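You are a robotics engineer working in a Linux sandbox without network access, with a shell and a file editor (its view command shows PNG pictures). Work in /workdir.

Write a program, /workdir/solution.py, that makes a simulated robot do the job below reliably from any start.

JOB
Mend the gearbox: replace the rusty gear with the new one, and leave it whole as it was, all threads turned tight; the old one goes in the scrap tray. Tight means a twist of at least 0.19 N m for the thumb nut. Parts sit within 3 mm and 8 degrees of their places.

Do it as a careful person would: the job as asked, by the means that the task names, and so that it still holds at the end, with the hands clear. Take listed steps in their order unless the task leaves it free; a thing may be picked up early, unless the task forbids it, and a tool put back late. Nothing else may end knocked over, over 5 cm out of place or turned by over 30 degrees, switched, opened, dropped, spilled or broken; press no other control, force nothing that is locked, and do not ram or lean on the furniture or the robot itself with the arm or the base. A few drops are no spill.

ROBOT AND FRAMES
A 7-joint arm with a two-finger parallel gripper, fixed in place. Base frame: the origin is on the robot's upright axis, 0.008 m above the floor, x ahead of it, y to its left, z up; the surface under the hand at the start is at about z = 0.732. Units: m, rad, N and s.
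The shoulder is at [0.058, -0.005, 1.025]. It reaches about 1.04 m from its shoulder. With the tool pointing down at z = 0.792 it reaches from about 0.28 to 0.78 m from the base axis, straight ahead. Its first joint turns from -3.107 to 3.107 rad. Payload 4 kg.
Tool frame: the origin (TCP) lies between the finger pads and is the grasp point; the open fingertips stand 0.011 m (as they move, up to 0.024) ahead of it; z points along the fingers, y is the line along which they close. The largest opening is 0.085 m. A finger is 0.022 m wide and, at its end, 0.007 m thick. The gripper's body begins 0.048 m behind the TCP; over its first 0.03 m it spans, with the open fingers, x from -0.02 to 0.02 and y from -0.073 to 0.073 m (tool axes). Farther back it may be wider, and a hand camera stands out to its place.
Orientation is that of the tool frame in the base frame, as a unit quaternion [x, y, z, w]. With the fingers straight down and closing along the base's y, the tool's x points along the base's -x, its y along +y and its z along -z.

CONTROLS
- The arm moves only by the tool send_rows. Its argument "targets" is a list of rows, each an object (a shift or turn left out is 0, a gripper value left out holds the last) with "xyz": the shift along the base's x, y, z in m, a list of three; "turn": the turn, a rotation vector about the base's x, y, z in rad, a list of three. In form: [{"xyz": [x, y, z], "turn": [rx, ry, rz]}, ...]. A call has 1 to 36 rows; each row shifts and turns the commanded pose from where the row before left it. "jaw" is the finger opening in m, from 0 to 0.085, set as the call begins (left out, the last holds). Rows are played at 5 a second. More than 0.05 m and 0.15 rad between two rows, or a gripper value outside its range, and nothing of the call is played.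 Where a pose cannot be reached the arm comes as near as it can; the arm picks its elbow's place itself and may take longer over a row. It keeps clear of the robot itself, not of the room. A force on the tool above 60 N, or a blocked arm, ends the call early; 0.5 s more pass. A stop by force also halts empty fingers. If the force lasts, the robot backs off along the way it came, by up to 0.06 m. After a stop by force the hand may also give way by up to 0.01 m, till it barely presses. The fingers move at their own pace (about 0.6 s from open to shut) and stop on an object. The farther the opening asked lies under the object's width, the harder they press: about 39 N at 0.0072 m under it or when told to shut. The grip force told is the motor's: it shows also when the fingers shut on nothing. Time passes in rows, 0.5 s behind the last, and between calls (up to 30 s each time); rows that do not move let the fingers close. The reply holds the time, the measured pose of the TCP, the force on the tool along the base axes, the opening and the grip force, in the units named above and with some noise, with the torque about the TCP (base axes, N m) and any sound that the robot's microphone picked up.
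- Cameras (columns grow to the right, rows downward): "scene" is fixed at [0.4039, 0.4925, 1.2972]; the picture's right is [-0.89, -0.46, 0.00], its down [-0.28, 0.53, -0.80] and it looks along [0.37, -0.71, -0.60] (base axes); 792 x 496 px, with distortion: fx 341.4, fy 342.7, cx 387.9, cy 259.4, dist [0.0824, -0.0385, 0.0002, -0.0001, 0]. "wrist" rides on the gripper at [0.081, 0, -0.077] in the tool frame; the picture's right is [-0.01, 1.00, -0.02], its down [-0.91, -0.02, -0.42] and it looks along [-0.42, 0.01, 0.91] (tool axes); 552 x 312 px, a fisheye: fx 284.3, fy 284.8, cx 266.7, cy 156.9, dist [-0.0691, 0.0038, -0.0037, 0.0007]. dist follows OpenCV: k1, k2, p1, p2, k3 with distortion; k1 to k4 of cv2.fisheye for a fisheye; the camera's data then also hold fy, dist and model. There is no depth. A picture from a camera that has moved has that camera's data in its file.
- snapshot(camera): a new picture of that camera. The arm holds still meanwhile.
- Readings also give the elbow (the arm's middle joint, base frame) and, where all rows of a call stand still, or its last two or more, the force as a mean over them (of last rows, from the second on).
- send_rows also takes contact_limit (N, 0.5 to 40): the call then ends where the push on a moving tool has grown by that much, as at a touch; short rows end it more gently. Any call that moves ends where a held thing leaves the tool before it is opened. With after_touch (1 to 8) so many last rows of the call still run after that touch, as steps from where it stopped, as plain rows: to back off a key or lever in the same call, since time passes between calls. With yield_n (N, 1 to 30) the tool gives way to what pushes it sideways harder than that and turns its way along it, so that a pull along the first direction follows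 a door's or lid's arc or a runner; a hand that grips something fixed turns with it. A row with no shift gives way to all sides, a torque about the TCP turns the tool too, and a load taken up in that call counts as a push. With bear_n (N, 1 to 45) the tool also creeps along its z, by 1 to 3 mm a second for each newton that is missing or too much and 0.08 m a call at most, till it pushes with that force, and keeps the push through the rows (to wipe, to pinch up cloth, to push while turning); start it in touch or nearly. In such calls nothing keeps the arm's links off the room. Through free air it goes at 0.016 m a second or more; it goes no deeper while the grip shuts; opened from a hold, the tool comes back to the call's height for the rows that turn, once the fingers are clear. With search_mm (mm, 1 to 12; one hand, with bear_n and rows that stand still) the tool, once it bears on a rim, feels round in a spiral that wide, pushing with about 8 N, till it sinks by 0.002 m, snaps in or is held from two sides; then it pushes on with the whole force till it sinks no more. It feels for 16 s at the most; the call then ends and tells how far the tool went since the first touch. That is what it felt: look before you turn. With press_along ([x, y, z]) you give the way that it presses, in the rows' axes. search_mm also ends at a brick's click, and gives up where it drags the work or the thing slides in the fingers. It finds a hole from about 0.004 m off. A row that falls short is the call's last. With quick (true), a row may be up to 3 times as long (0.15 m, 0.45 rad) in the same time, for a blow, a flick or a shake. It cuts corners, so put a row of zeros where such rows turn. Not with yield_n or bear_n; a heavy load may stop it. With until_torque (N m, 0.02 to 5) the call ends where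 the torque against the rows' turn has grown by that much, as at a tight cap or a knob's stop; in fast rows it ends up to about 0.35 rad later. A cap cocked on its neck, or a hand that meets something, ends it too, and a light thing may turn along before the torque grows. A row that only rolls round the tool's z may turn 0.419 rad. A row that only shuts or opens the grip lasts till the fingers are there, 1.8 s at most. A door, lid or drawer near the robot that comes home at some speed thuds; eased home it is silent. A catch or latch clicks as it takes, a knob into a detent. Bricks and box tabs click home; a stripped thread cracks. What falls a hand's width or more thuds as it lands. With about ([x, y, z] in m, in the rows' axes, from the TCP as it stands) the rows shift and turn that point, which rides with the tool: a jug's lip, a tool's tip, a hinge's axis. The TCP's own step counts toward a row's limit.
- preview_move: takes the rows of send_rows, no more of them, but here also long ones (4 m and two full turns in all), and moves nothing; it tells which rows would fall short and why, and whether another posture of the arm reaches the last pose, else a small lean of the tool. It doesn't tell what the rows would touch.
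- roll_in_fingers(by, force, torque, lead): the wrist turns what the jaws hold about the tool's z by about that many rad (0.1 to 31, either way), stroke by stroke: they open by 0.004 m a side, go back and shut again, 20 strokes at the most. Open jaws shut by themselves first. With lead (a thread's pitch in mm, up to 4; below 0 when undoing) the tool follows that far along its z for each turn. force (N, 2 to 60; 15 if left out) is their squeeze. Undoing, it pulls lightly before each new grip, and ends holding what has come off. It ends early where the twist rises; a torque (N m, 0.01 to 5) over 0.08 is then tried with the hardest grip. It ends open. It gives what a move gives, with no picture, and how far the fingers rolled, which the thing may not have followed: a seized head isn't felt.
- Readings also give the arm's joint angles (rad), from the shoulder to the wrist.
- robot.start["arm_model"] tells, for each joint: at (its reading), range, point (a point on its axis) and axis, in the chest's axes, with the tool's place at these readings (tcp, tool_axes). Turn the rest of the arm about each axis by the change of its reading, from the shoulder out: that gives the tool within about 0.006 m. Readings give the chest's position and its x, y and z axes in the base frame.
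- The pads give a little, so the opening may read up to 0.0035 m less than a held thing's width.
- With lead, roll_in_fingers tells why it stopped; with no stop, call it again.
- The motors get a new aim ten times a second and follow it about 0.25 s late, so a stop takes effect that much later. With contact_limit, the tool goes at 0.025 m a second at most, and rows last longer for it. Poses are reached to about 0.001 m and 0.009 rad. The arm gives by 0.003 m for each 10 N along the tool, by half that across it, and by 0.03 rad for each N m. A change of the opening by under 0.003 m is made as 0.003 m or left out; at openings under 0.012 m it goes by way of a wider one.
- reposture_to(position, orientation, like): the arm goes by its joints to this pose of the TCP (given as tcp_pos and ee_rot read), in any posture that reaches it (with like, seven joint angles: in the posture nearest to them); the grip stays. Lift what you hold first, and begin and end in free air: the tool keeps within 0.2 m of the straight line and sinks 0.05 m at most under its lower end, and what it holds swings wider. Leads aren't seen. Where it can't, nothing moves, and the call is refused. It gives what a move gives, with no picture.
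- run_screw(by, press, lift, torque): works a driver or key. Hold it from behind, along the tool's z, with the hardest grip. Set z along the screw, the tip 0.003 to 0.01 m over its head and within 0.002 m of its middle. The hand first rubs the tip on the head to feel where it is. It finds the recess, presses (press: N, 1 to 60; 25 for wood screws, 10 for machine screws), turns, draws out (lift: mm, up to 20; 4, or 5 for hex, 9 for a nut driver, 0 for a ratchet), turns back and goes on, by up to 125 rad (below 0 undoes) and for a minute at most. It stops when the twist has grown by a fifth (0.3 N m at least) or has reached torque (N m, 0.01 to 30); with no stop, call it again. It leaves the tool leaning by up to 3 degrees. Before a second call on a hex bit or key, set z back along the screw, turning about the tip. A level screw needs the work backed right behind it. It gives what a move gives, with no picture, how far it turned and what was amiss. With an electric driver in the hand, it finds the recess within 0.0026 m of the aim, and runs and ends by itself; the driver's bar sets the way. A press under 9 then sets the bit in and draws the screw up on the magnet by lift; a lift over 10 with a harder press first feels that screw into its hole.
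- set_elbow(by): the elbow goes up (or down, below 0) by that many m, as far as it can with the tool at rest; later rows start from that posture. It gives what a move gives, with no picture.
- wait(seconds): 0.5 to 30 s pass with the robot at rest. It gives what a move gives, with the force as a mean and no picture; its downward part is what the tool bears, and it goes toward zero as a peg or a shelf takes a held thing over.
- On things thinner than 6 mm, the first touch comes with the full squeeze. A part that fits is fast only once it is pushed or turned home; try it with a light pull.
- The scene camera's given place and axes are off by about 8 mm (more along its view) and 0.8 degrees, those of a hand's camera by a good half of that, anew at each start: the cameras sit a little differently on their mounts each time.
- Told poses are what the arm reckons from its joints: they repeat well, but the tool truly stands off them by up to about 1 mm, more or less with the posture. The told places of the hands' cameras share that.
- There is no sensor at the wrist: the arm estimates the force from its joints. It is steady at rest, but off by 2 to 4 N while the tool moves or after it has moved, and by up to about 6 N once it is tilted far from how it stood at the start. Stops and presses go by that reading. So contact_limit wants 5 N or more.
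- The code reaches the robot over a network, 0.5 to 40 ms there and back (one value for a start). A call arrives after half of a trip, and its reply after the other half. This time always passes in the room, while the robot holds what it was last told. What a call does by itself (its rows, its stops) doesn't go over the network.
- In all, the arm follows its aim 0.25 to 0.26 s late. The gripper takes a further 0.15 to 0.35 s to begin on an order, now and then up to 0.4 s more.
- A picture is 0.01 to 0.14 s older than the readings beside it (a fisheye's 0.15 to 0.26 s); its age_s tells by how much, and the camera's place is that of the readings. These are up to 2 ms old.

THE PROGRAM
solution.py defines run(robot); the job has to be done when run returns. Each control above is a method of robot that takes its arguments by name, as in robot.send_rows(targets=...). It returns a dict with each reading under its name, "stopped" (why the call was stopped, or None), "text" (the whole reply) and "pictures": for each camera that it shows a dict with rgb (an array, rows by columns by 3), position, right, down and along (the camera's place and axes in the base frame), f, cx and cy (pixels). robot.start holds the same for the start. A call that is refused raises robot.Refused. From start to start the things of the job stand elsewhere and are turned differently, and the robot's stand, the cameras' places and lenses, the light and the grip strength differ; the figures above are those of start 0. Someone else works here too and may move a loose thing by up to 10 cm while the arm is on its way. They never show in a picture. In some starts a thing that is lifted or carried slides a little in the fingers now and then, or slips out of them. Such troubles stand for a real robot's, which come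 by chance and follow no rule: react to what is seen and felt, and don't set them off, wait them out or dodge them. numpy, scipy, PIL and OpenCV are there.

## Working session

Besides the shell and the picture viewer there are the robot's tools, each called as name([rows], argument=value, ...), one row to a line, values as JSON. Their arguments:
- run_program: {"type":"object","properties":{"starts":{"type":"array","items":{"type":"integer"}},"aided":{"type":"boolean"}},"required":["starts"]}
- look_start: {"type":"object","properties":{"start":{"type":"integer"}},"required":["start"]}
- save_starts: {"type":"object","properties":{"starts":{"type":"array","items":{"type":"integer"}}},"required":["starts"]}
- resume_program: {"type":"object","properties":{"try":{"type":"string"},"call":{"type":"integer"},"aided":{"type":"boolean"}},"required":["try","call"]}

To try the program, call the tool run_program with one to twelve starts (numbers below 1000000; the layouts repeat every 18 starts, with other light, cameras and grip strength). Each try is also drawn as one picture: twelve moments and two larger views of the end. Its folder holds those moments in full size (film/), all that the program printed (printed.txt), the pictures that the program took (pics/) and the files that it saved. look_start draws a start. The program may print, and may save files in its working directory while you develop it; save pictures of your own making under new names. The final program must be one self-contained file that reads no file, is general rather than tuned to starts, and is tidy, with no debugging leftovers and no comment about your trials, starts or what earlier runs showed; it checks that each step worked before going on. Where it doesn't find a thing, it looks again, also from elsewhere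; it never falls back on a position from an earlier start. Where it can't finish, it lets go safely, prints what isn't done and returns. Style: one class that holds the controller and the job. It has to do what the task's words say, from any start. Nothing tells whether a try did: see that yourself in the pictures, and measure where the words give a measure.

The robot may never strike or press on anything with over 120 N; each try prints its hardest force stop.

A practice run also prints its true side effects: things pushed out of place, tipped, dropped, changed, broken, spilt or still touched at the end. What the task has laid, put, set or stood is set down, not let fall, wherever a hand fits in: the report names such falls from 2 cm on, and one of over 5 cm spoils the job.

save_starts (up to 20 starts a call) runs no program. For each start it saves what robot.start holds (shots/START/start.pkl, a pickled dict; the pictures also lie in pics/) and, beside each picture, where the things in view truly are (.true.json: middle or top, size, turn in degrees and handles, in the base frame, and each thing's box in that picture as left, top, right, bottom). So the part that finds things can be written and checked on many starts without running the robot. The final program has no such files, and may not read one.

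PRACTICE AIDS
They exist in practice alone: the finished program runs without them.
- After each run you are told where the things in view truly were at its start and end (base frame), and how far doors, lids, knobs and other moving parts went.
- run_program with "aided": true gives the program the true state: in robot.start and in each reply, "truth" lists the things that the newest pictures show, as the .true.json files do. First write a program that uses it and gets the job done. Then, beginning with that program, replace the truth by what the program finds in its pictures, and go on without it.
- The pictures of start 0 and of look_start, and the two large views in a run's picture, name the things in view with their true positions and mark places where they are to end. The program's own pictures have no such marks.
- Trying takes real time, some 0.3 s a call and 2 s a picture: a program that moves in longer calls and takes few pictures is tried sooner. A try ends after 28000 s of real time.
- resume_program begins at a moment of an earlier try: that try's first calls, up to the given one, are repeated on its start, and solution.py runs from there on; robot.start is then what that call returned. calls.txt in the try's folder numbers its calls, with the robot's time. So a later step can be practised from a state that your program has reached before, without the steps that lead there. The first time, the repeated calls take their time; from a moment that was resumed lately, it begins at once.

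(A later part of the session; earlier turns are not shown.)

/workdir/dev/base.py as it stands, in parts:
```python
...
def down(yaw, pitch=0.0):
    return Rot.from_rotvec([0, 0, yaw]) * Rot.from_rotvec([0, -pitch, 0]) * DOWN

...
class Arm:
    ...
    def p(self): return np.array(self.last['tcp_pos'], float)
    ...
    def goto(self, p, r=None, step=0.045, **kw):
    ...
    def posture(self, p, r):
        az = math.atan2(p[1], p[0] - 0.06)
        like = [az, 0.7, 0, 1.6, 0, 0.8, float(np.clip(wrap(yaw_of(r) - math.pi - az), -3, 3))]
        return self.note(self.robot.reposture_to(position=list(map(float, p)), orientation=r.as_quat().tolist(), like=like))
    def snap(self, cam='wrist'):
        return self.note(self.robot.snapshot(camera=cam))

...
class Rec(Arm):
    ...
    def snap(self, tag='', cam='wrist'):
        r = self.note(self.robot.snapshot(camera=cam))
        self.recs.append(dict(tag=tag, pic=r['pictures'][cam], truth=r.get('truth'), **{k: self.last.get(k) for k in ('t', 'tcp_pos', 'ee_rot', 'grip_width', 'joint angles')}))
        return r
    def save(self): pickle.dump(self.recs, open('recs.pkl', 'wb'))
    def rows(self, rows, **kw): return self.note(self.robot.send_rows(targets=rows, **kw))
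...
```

resume_program(try="runs/007_start0", call=30, aided=true)

```text
start 0: the program ran to its end; ended at 636 s after 98 calls; force stops 0; side effects: none; picture: runs/010_start0/film.png
truly, at the start (base frame, m): gear case middle [0.559, 0.04, 0.763], turned -94.0 degrees; gear middle [0.644, 0.304, 0.75], turned 126.0 degrees; drive pinion middle [0.563, 0.097, 0.772], turned -94.0 degrees; drive slider middle [0.554, -0.025, 0.76], turned -94.0 degrees; slider wiper middle [0.554, -0.027, 0.767], turned -94.0 degrees; gear case cover middle [0.559, 0.045, 0.784], turned -94.0 degrees; thumb nut middle [0.512, 0.084, 0.786], turned -94.0 degrees; thumb nut middle [0.605, -0.003, 0.786], turned -94.0 degrees; scrap tray top [0.555, -0.165, 0.736], turned -88.0 degrees; green work t-shirt middle [0.672, -0.378, 0.792], its own corners (two of the hem, then the upper outer ends) [[0.709, -0.295, 0.739], [0.69, -0.335, 0.739], [0.63, -0.302, 0.755], [0.647, -0.297, 0.739]], the middle of its top edge [0.664, -0.396, 0.834], 10% lying open; scrap tray middle [0.555, -0.165, 0.745], turned -88.0 degrees; small laundry basket middle [0.668, -0.385, 0.777], turned -92.0 degrees
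truly, at the end (base frame, m): gear case middle [0.559, 0.04, 0.763], turned -94.0 degrees; drive pinion middle [0.563, 0.097, 0.772], turned -93.0 degrees; connecting rod middle [0.554, -0.187, 0.752], turned -95.0 degrees; gear case cover middle [0.558, 0.045, 0.797], turned -94.0 degrees; thumb nut middle [0.483, 0.083, 0.745], turned -49.0 degrees; thumb nut middle [0.42, 0.16, 0.74], turned 107.0 degrees; rusty gear middle [0.56, 0.061, 0.76], turned -96.0 degrees; scrap tray top [0.555, -0.165, 0.736], turned -88.0 degrees; scrap tray middle [0.555, -0.165, 0.745], turned -88.0 degrees; gearbox leaflet middle [0.817, 0.033, 0.865], turned -101.0 degrees; gear board middle [0.56, 0.378, 0.741], turned -88.0 degrees; green work t-shirt middle [0.672, -0.378, 0.792], its own corners (two of the hem, then the upper outer ends) [[0.709, -0.295, 0.739], [0.69, -0.335, 0.739], [0.63, -0.302, 0.755], [0.647, -0.297, 0.739]], the middle of its top edge [0.664, -0.396, 0.834], 10% lying open; small laundry basket middle [0.668, -0.385, 0.777], turned -92.0 degrees
he first touch: [-0.0015, -0.0017, 0.0001] | stopped in row 3: it sank and bears again, or is held from two sides; the commanded pose is now the measured one
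insert 572.9 p=[0.559, 0.0518, 0.8023] f=[-0.4, -0.6, -0.6] tz=-0.01 w=0.0301 g=38.7  stopped in row 4: the force on the tool changed by as much as was asked; the commanded pos [0.56   0.0534 0.7844]
[{'name': 'gear', 'centre': [0.56, 0.059, 0.779], 'size': [0.055, 0.056, 0.018], 'yaw': -94.0, 'tilt': 1, 'foot_top_z': [0.769, 0.788]}]
[{'name': 'gear', 'centre': [0.56, 0.059, 0.778], 'size': [0.055, 0.056, 0.018], 'yaw': -94.0, 'tilt': 0, 'foot_top_z': [0.769, 0.787]}]
rodb0 579.9 p=[0.4192, 0.0403, 0.7565] f=[-0.2, -1.3, 0.6] tz=-0.09 w=0.0 g=31.7   []
rodb1 584.0 p=[0.5598, 0.0536, 0.8115] f=[-0.6, -1.7, 0.1] tz=-0.1 w=0.0 g=30.9   [('connecting rod', [0.554, -0.187, 0.752], -95.0, 18)]
insert 585.1 p=[0.5598, 0.0538, 0.8114] f=[-0.9, -1.4, -0.2] tz=-0.1 w=0.0 g=31.1  stopped in row 3: the force on the tool changed by as much as was asked; the commanded pos [0.5605 0.054  0.7969]
t: 602.0 | tcp_pos: [0.555, 0.0543, 0.8114] | ee_rot: [0.733, 0.68, -0.001, 0.004] | contact_force: [0.4, -7.9, 9.3] | grip_width: 0.0 | grasp_force: 29.4 | joint angles: [-0.386, 0.916, -0.883, 1.62, 0.82, 1.012, 0.73] | the tool went since the first touch: [-0.0048, 0.0004, 0.0002]
rodb2 604.2 p=[0.5586, 0.0583, 0.8282] f=[-0.9, -0.8, -0.7] tz=-0.14 w=0.0504 g=0.0   [('drive slider', [0.554, -0.024, 0.76], -95.0, 0), ('connecting rod', [0.554, -0.187, 0.752], -95.0, 18), ('slider wiper', [0.554, -0.026, 0.767], -95.0, 0)]
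coverb0 608.8 p=[0.4, -0.1003, 0.7629] f=[-2.0, -0.6, -0.8] tz=-0.07 w=0.0331 g=38.7   [('gear case cover', [0.4, -0.095, 0.742], -94.0, 0)]
coverb1 612.7 p=[0.5575, 0.0401, 0.8322] f=[-0.9, -1.5, -2.3] tz=-0.05 w=0.0331 g=38.5   [('gear case cover', [0.558, 0.046, 0.811], -94.0, 0)]
insert 615.2 p=[0.5587, 0.0393, 0.8178] f=[-0.7, -0.2, 0.8] tz=-0.08 w=0.0331 g=38.9  stopped in row 10: the force on the tool changed by as much as was asked; the commanded po [0.5583 0.0404 0.805 ]
t: 632.3 | tcp_pos: [0.5578, 0.0396, 0.8169] | ee_rot: [0.73, 0.684, 0.005, 0.002] | contact_force: [2.4, 3.5, 9.7] | grip_width: 0.0331 | grasp_force: 38.8 | joint angles: [-0.415, 0.892, -0.859, 1.621, 0.78, 0.99, 0.805] | the tool went since the first touch: [-0.0009, 0.0003, -0.0008]
coverb2 635.7 p=[0.5556, 0.0367, 0.8351] f=[-0.2, -1.3, -0.3] tz=-0.03 w=0.0504 g=0.1   [('gear case cover', [0.558, 0.045, 0.797], -94.0, 0)]
```

```bash
cd /workdir; d=$(ls -d runs/* | tail -1); echo $d; head -24 $d/printed.txt
```

```text
runs/010_start0
cover0 501.4 p=[0.5587, 0.0399, 0.8415] f=[-1.1, 0.1, -0.5] tz=0.03 w=0.05 g=0.2   [('gear case cover', [0.559, 0.045, 0.784], -94.0, 0)]
cover1 504.1 p=[0.5583, 0.0404, 0.805] f=[-0.8, -1.4, 1.0] tz=-0.1 w=0.0331 g=38.5   [('gear case cover', [0.559, 0.045, 0.784], -94.0, 0)]
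cover2 505.9 p=[0.5595, 0.0397, 0.8324] f=[-0.6, -0.6, -3.1] tz=-0.08 w=0.0331 g=38.3   [('gear case cover', [0.56, 0.045, 0.811], -95.0, 0)]
cover3 510.7 p=[0.4005, -0.1006, 0.7628] f=[-1.0, -0.8, 0.1] tz=-0.02 w=0.0331 g=38.4  stopped in row 8: the force on the tool changed by as much as was asked; the commanded pos [('gear case cover', [0.401, -0.096, 0.742], -94.0, 0)]
cover4 512.8 p=[0.3993, -0.0993, 0.8418] f=[-0.7, -1.5, -1.6] tz=-0.09 w=0.0504 g=0.1   [('gear case cover', [0.401, -0.096, 0.742], -94.0, 0)]
rod0 514.4 p=[0.5597, 0.0544, 0.8215] f=[-0.5, -0.9, 0.5] tz=-0.06 w=0.0504 g=0.2   [('connecting rod', [0.558, 0.037, 0.763], -94.0, 0)]
rod1 516.8 p=[0.5605, 0.0535, 0.7896] f=[-1.0, -1.1, 0.8] tz=0.04 w=0.0504 g=0.1  stopped in row 8: the force on the tool changed by as much as was asked; the commanded pos [('connecting rod', [0.558, 0.037, 0.763], -94.0, 0)]
rod2 518.5 p=[0.5605, 0.054, 0.7969] f=[-5.7, -0.3, 14.2] tz=-0.05 w=0.0 g=29.5   [('connecting rod', [0.558, 0.037, 0.763], -94.0, 0)]
rod3 520.0 p=[0.5604, 0.0525, 0.8029] f=[-1.0, -0.4, -0.4] tz=0.02 w=0.0 g=28.8   [('gear bush', [0.56, 0.06, 0.761], -94.0, 0), ('connecting rod', [0.558, 0.037, 0.763], -94.0, 0)]
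rod4 520.8 p=[0.5603, 0.0545, 0.8331] f=[-0.8, -0.2, -1.3] tz=-0.12 w=0.0 g=29.4   [('connecting rod', [0.558, 0.037, 0.763], -94.0, 0)]
rod5 525.0 p=[0.42, 0.0401, 0.7564] f=[-0.6, -0.6, 1.5] tz=0.05 w=0.0 g=29.4  stopped in row 8: the force on the tool changed by as much as was asked; the commanded pos [('connecting rod', [0.558, 0.037, 0.763], -94.0, 0)]
rod6 527.3 p=[0.42, 0.0398, 0.8224] f=[-1.1, -1.3, -0.7] tz=-0.06 w=0.05 g=0.1   [('connecting rod', [0.558, 0.037, 0.763], -94.0, 0)]
old0 528.7 p=[0.56, 0.0541, 0.8211] f=[-0.7, -0.2, 0.4] tz=-0.09 w=0.0419 g=0.2   [('rusty gear', [0.56, 0.06, 0.76], -94.0, 0)]
old1 530.8 p=[0.56, 0.0534, 0.7842] f=[-0.5, -0.4, 1.2] tz=0.02 w=0.0419 g=0.0   [('rusty gear', [0.56, 0.06, 0.76], -94.0, 0)]
old2 532.5 p=[0.56, 0.0534, 0.7844] f=[-0.3, -0.5, 1.3] tz=0.02 w=0.0396 g=39.1   [('rusty gear', [0.56, 0.06, 0.76], -94.0, 0)]
old3 534.8 p=[0.5607, 0.0537, 0.8093] f=[-0.1, -0.2, -1.5] tz=0.03 w=0.0396 g=39.2   [('gear bush', [0.56, 0.06, 0.761], -94.0, 0), ('drive pinion', [0.563, 0.097, 0.772], -94.0, 0), ('rusty gear', [0.561, 0.06, 0.76], -94.0, 0)]
old4 535.5 p=[0.5594, 0.0541, 0.8368] f=[-0.9, -1.5, -1.5] tz=-0.26 w=0.0396 g=39.1   [('gear bush', [0.56, 0.06, 0.761], -94.0, 0), ('rusty gear', [0.561, 0.06, 0.76], -94.0, 0)]
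old5 540.6 p=[0.5552, -0.1709, 0.7675] f=[-1.1, 0.0, 1.4] tz=0.05 w=0.0396 g=38.6  stopped in row 8: the force on the tool changed by as much as was asked; the commanded pos []
old6 542.7 p=[0.5545, -0.171, 0.843] f=[-0.5, -1.6, -0.7] tz=0.01 w=0.0425 g=0.1   [('rusty gear', [0.561, 0.06, 0.76], -94.0, 0)]
empty0 544.4 p=[0.5605, 0.0541, 0.8406] f=[0.0, -1.0, -0.1] tz=0.01 w=0.0425 g=0.1   [('gear bush', [0.56, 0.06, 0.761], -94.0, 0), ('drive pinion', [0.563, 0.097, 0.772], -94.0, 0)]
empty1 545.3 p=[0.5597, 0.0542, 0.8167] f=[-0.5, -1.1, -0.8] tz=-0.08 w=0.0425 g=0.1   [('gear bush', [0.56, 0.06, 0.761], -94.0, 0), ('drive pinion', [0.563, 0.097, 0.772], -94.0, 0)]
new0 550.4 p=[0.6391, 0.3092, 0.8406] f=[-0.9, -1.2, -0.9] tz=0.04 w=0.0504 g=0.0   [('gear case', [0.559, 0.04, 0.763], -94.0, 0), ('gear bush', [0.56, 0.06, 0.761], -94.0, 0), ('gear case cover', [0.401, -0.096, 0.742], -94.0, 0), ('gear board', [0.56, 0.378, 0.741], -88.0, 0)]
new0 551.8 p=[0.6412, 0.3079, 0.8017] f=[-0.8, -2.2, -0.6] tz=-0.13 w=0.0504 g=0.0   [('gear case', [0.559, 0.04, 0.763], -94.0, 0), ('gear case cover', [0.401, -0.096, 0.742], -94.0, 0), ('gear board', [0.56, 0.378, 0.741], -88.0, 0)]
new1 555.4 p=[0.6407, 0.3096, 0.7746] f=[-0.8, -1.1, 0.0] tz=-0.08 w=0.0301 g=38.9   [('gear case', [0.559, 0.04, 0.763], -94.0, 0), ('gear case cover', [0.401, -0.096, 0.742], -94.0, 0), ('gear board', [0.56, 0.378, 0.741], -88.0, 0)]
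```

```bash
cd /workdir; cat > dev/show.py <<'EOF'
import sys,pickle,numpy as np
from PIL import Image, ImageDraw
run,out,scale,cols=sys.argv[1],sys.argv[2],float(sys.argv[3]),int(sys.argv[4]); tags=sys.argv[5:]
recs=pickle.load(open(f'runs/{run}/recs.pkl','rb'))
sel=[]
for t in tags:
    sel+=[(int(t),recs[int(t)])] if t.lstrip('-').isdigit() else [(i,r) for i,r in enumerate(recs) if r['tag']==t]
ims=[]
for i,r in sel:
    im=Image.fromarray(np.asarray(r['pic']['rgb']).astype(np.uint8)); im=im.resize((int(im.width*scale),int(im.height*scale)),Image.LANCZOS)
    ImageDraw.Draw(im).text((4,4),f"{i} {r['tag']}",fill=(0,255,255)); ims.append(im)
w=max(i.width for i in ims);h=max(i.height for i in ims)
W=Image.new('RGB',(w*cols,h*((len(ims)+cols-1)//cols)))
for k,i in enumerate(ims): W.paste(i,((k%cols)*w,(k//cols)*h))
W.save(out)
EOF
python3 dev/show.py 010_start0 pics/a.png 1.15 3 cover2 rod1 old1 old2 old3 old6 empty1 new1 new3 new4 new5 coverb1; sed -n 25,28p runs/010_start0/printed.txt | cut -c1-700
```

```text
new2 556.7 p=[0.6397, 0.3088, 0.8409] f=[-0.9, -1.8, -2.6] tz=0.0 w=0.0301 g=38.5   [('gear case', [0.559, 0.04, 0.763], -94.0, 0), ('gear bush', [0.56, 0.06, 0.761], -94.0, 0), ('gear case cover', [0.401, -0.096, 0.742], -94.0, 0), ('gear board', [0.56, 0.378, 0.741], -88.0, 0)]
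new3 562.1 p=[0.5602, 0.0529, 0.8084] f=[-0.3, -0.4, -0.7] tz=0.06 w=0.0301 g=38.6   []
[{'name': 'gear', 'centre': [0.561, 0.06, 0.784], 'size': [0.055, 0.056, 0.018], 'yaw': -94.0, 'tilt': 0, 'foot_top_z': [0.775, 0.793]}]
insert 563.9 p=[0.5604, 0.0535, 0.8022] f=[-0.6, -0.3, 1.1] tz=-0.18 w=0.0301 g=39.0  stopped in row 6: the force on the tool changed by as much as was asked; the commanded pos [0.56   0.0534 0.7844]
```

View /workdir/pics/a.png

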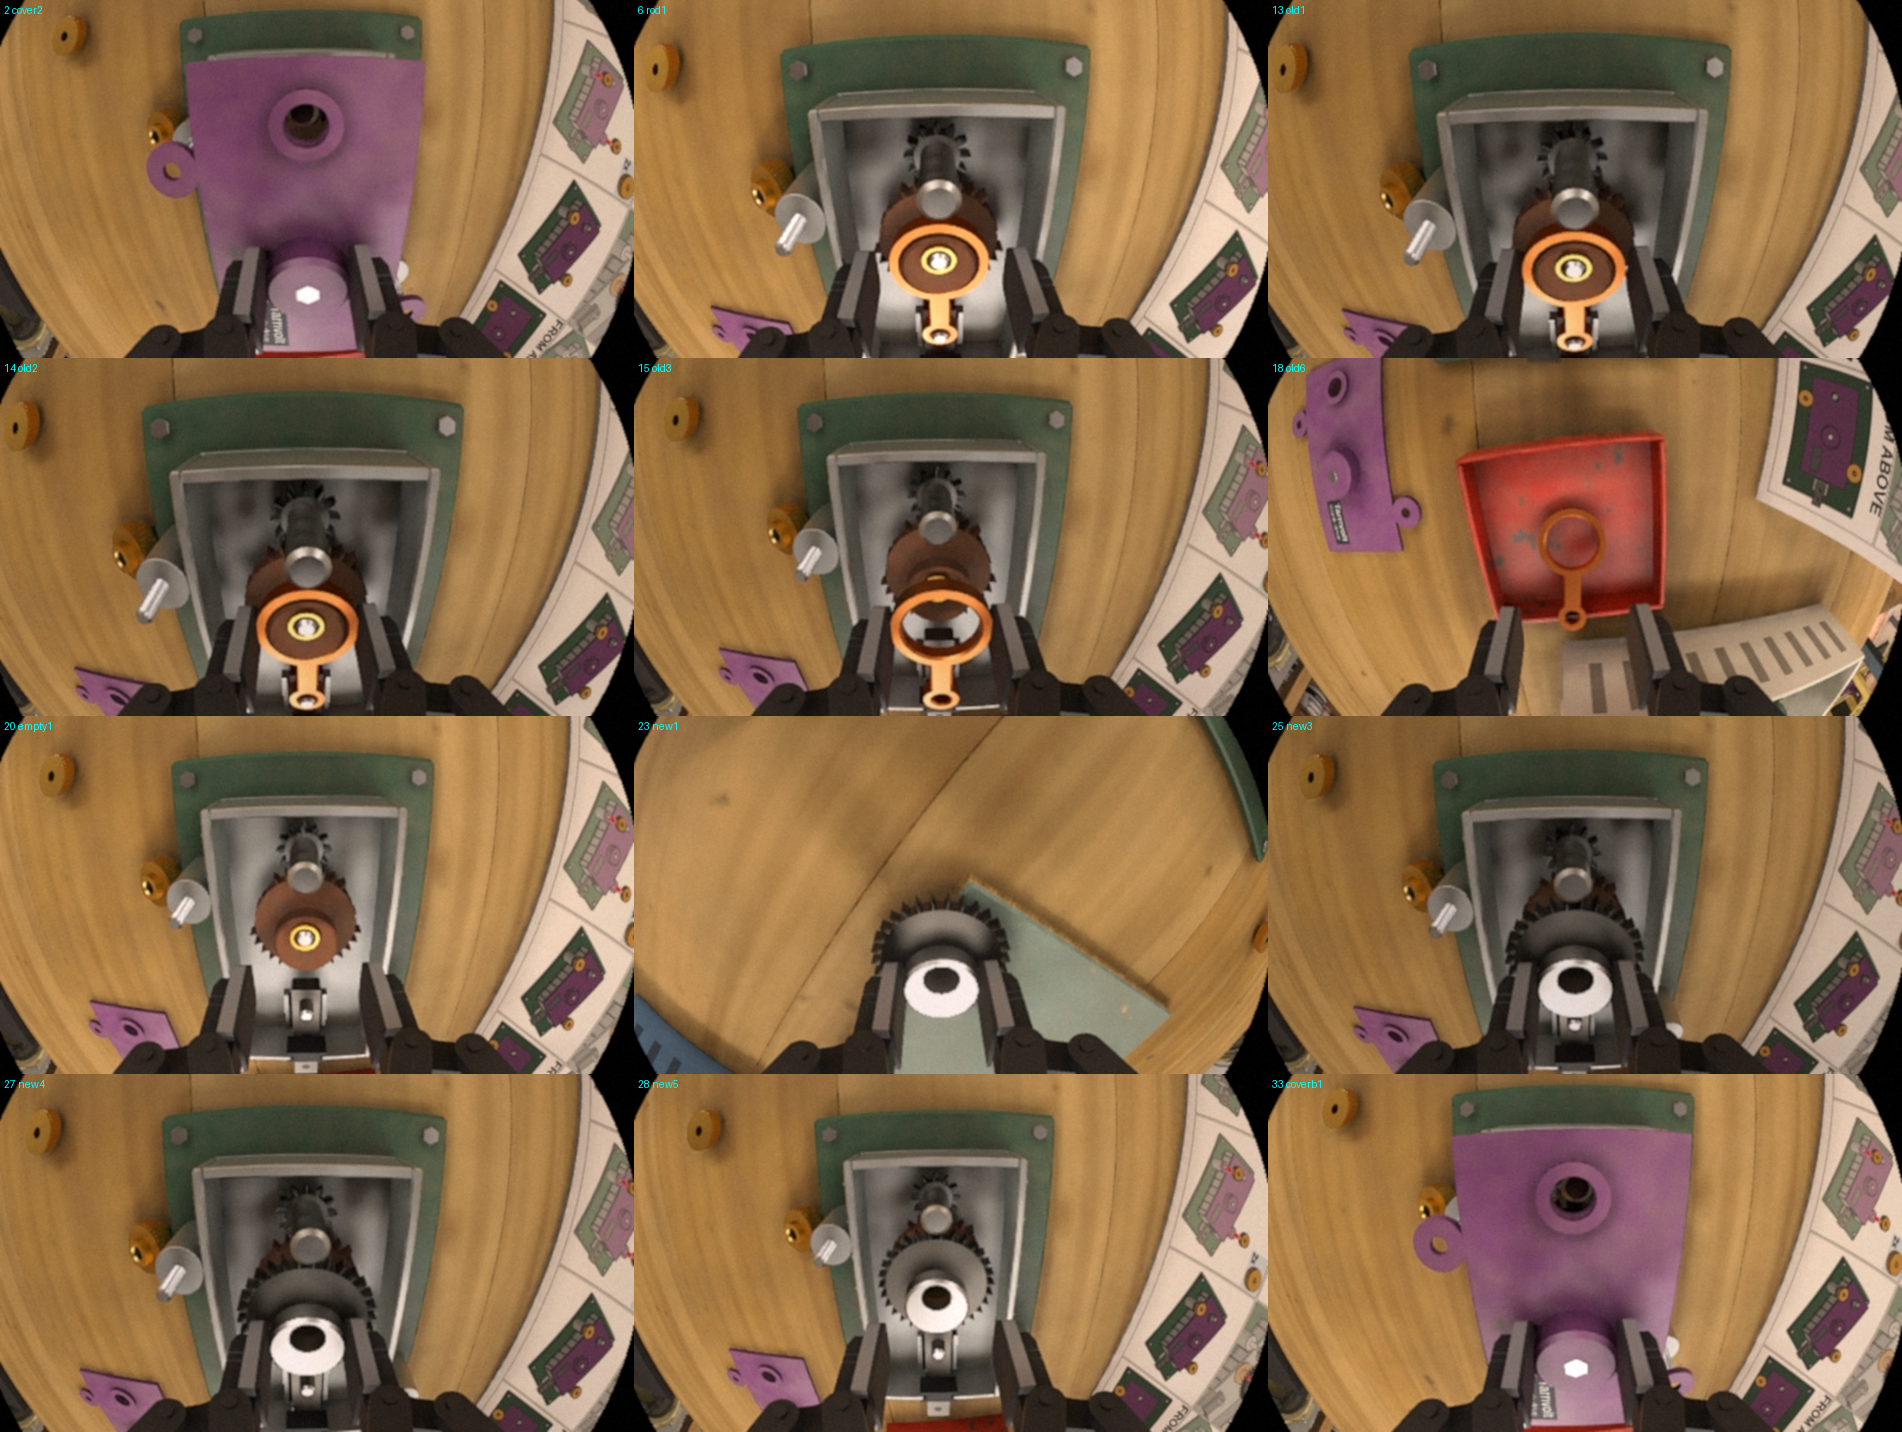

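```bash
cd /workdir; cat dev/base.py > solution.py; cat >> solution.py <<'EOF'

def run(robot):
    a = Rec(robot)
    try: job(a, robot)
    finally: a.save()

def job(a, robot):
    seen = {}
    def look(tag):
        a.rows([{}, {}])
        for t in a.snap(tag)['truth']:
            if 'centre' in t: seen[t['name']] = t
    def polar(az, r, z): return np.array([0.06 + r * math.cos(az), r * math.sin(az), z])
    r = a.posture(polar(-0.3, 0.5, 1.06), down(-0.3 + math.pi, -0.05)); print(r['t'], r['joint angles'], r['stopped'])
    for az, pitch in ((-0.3, -0.05), (-0.3, -0.65), (0.2, -0.65), (0.2, -0.05), (0.7, -0.05), (0.7, -0.65)):
        a.goto(polar(az, 0.5, 1.06), down(az + math.pi, pitch)); look('over')
    c = seen['gear case']; T = c['foot_top_z'][0]; cy = math.radians(c['yaw']); C = c['centre']
    def W(x, y, z): return np.array([C[0] + x * math.cos(cy) - y * math.sin(cy), C[1] + x * math.sin(cy) + y * math.cos(cy), T + z])
    az = math.atan2(C[1], C[0] - 0.06)
    g = np.array(seen['gear']['centre'])
    gaz = math.atan2(g[1], g[0] - 0.06); u = np.array([math.cos(gaz), math.sin(gaz), 0])
    for back, h, pitch in ((0.05, 0.13, -0.42), (0.04, 0.06, -0.42), (0.0, 0.045, -0.42)):
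        r = a.goto(g - back * u + [0, 0, h], down(gaz + math.pi, pitch)); look('gear')
        if r['stopped']: print(r['stopped'])
    a.goto(g - 0.05 * u + [0, 0, 0.13])
    for k, (dj, h) in enumerate(((-2.2, 0.13), (-0.75, 0.13), (0.75, 0.13), (2.2, 0.13), (1.5, 0.095), (0, 0.095), (-1.5, 0.095))):
        a.goto(W(0, 0, h), down(az + math.pi + dj)); look('cal')
    a.goto(W(0, 0, 0.095), down(az + math.pi), jaw=0.012)
    r = a.goto(W(0, 0, 0.08), step=0.002, contact_limit=5); look('touch')
    print('touch', round(a.p[2] - T, 4), r['contact_force'], a.last['contact_force'], a.q)
    a.goto(W(0, 0, 0.11))
    print({k: (v['centre'][:2], v['yaw']) for k, v in seen.items() if k in ('gearbox leaflet', 'gear board', 'scrap tray')})
    # settling
    tgt = W(0.01, 0.01, 0.10); R = down(az + math.pi + 1.0)
    a.goto(tgt, R); out = []
    for k in range(4):
        out.append((np.round((a.p - tgt) * 1e3, 1).tolist(), np.round((a.r * R.inv()).as_rotvec() * 1e3).tolist()))
        a.goto(tgt, R)
    print(out)
EOF
```

```text
(no output)
```

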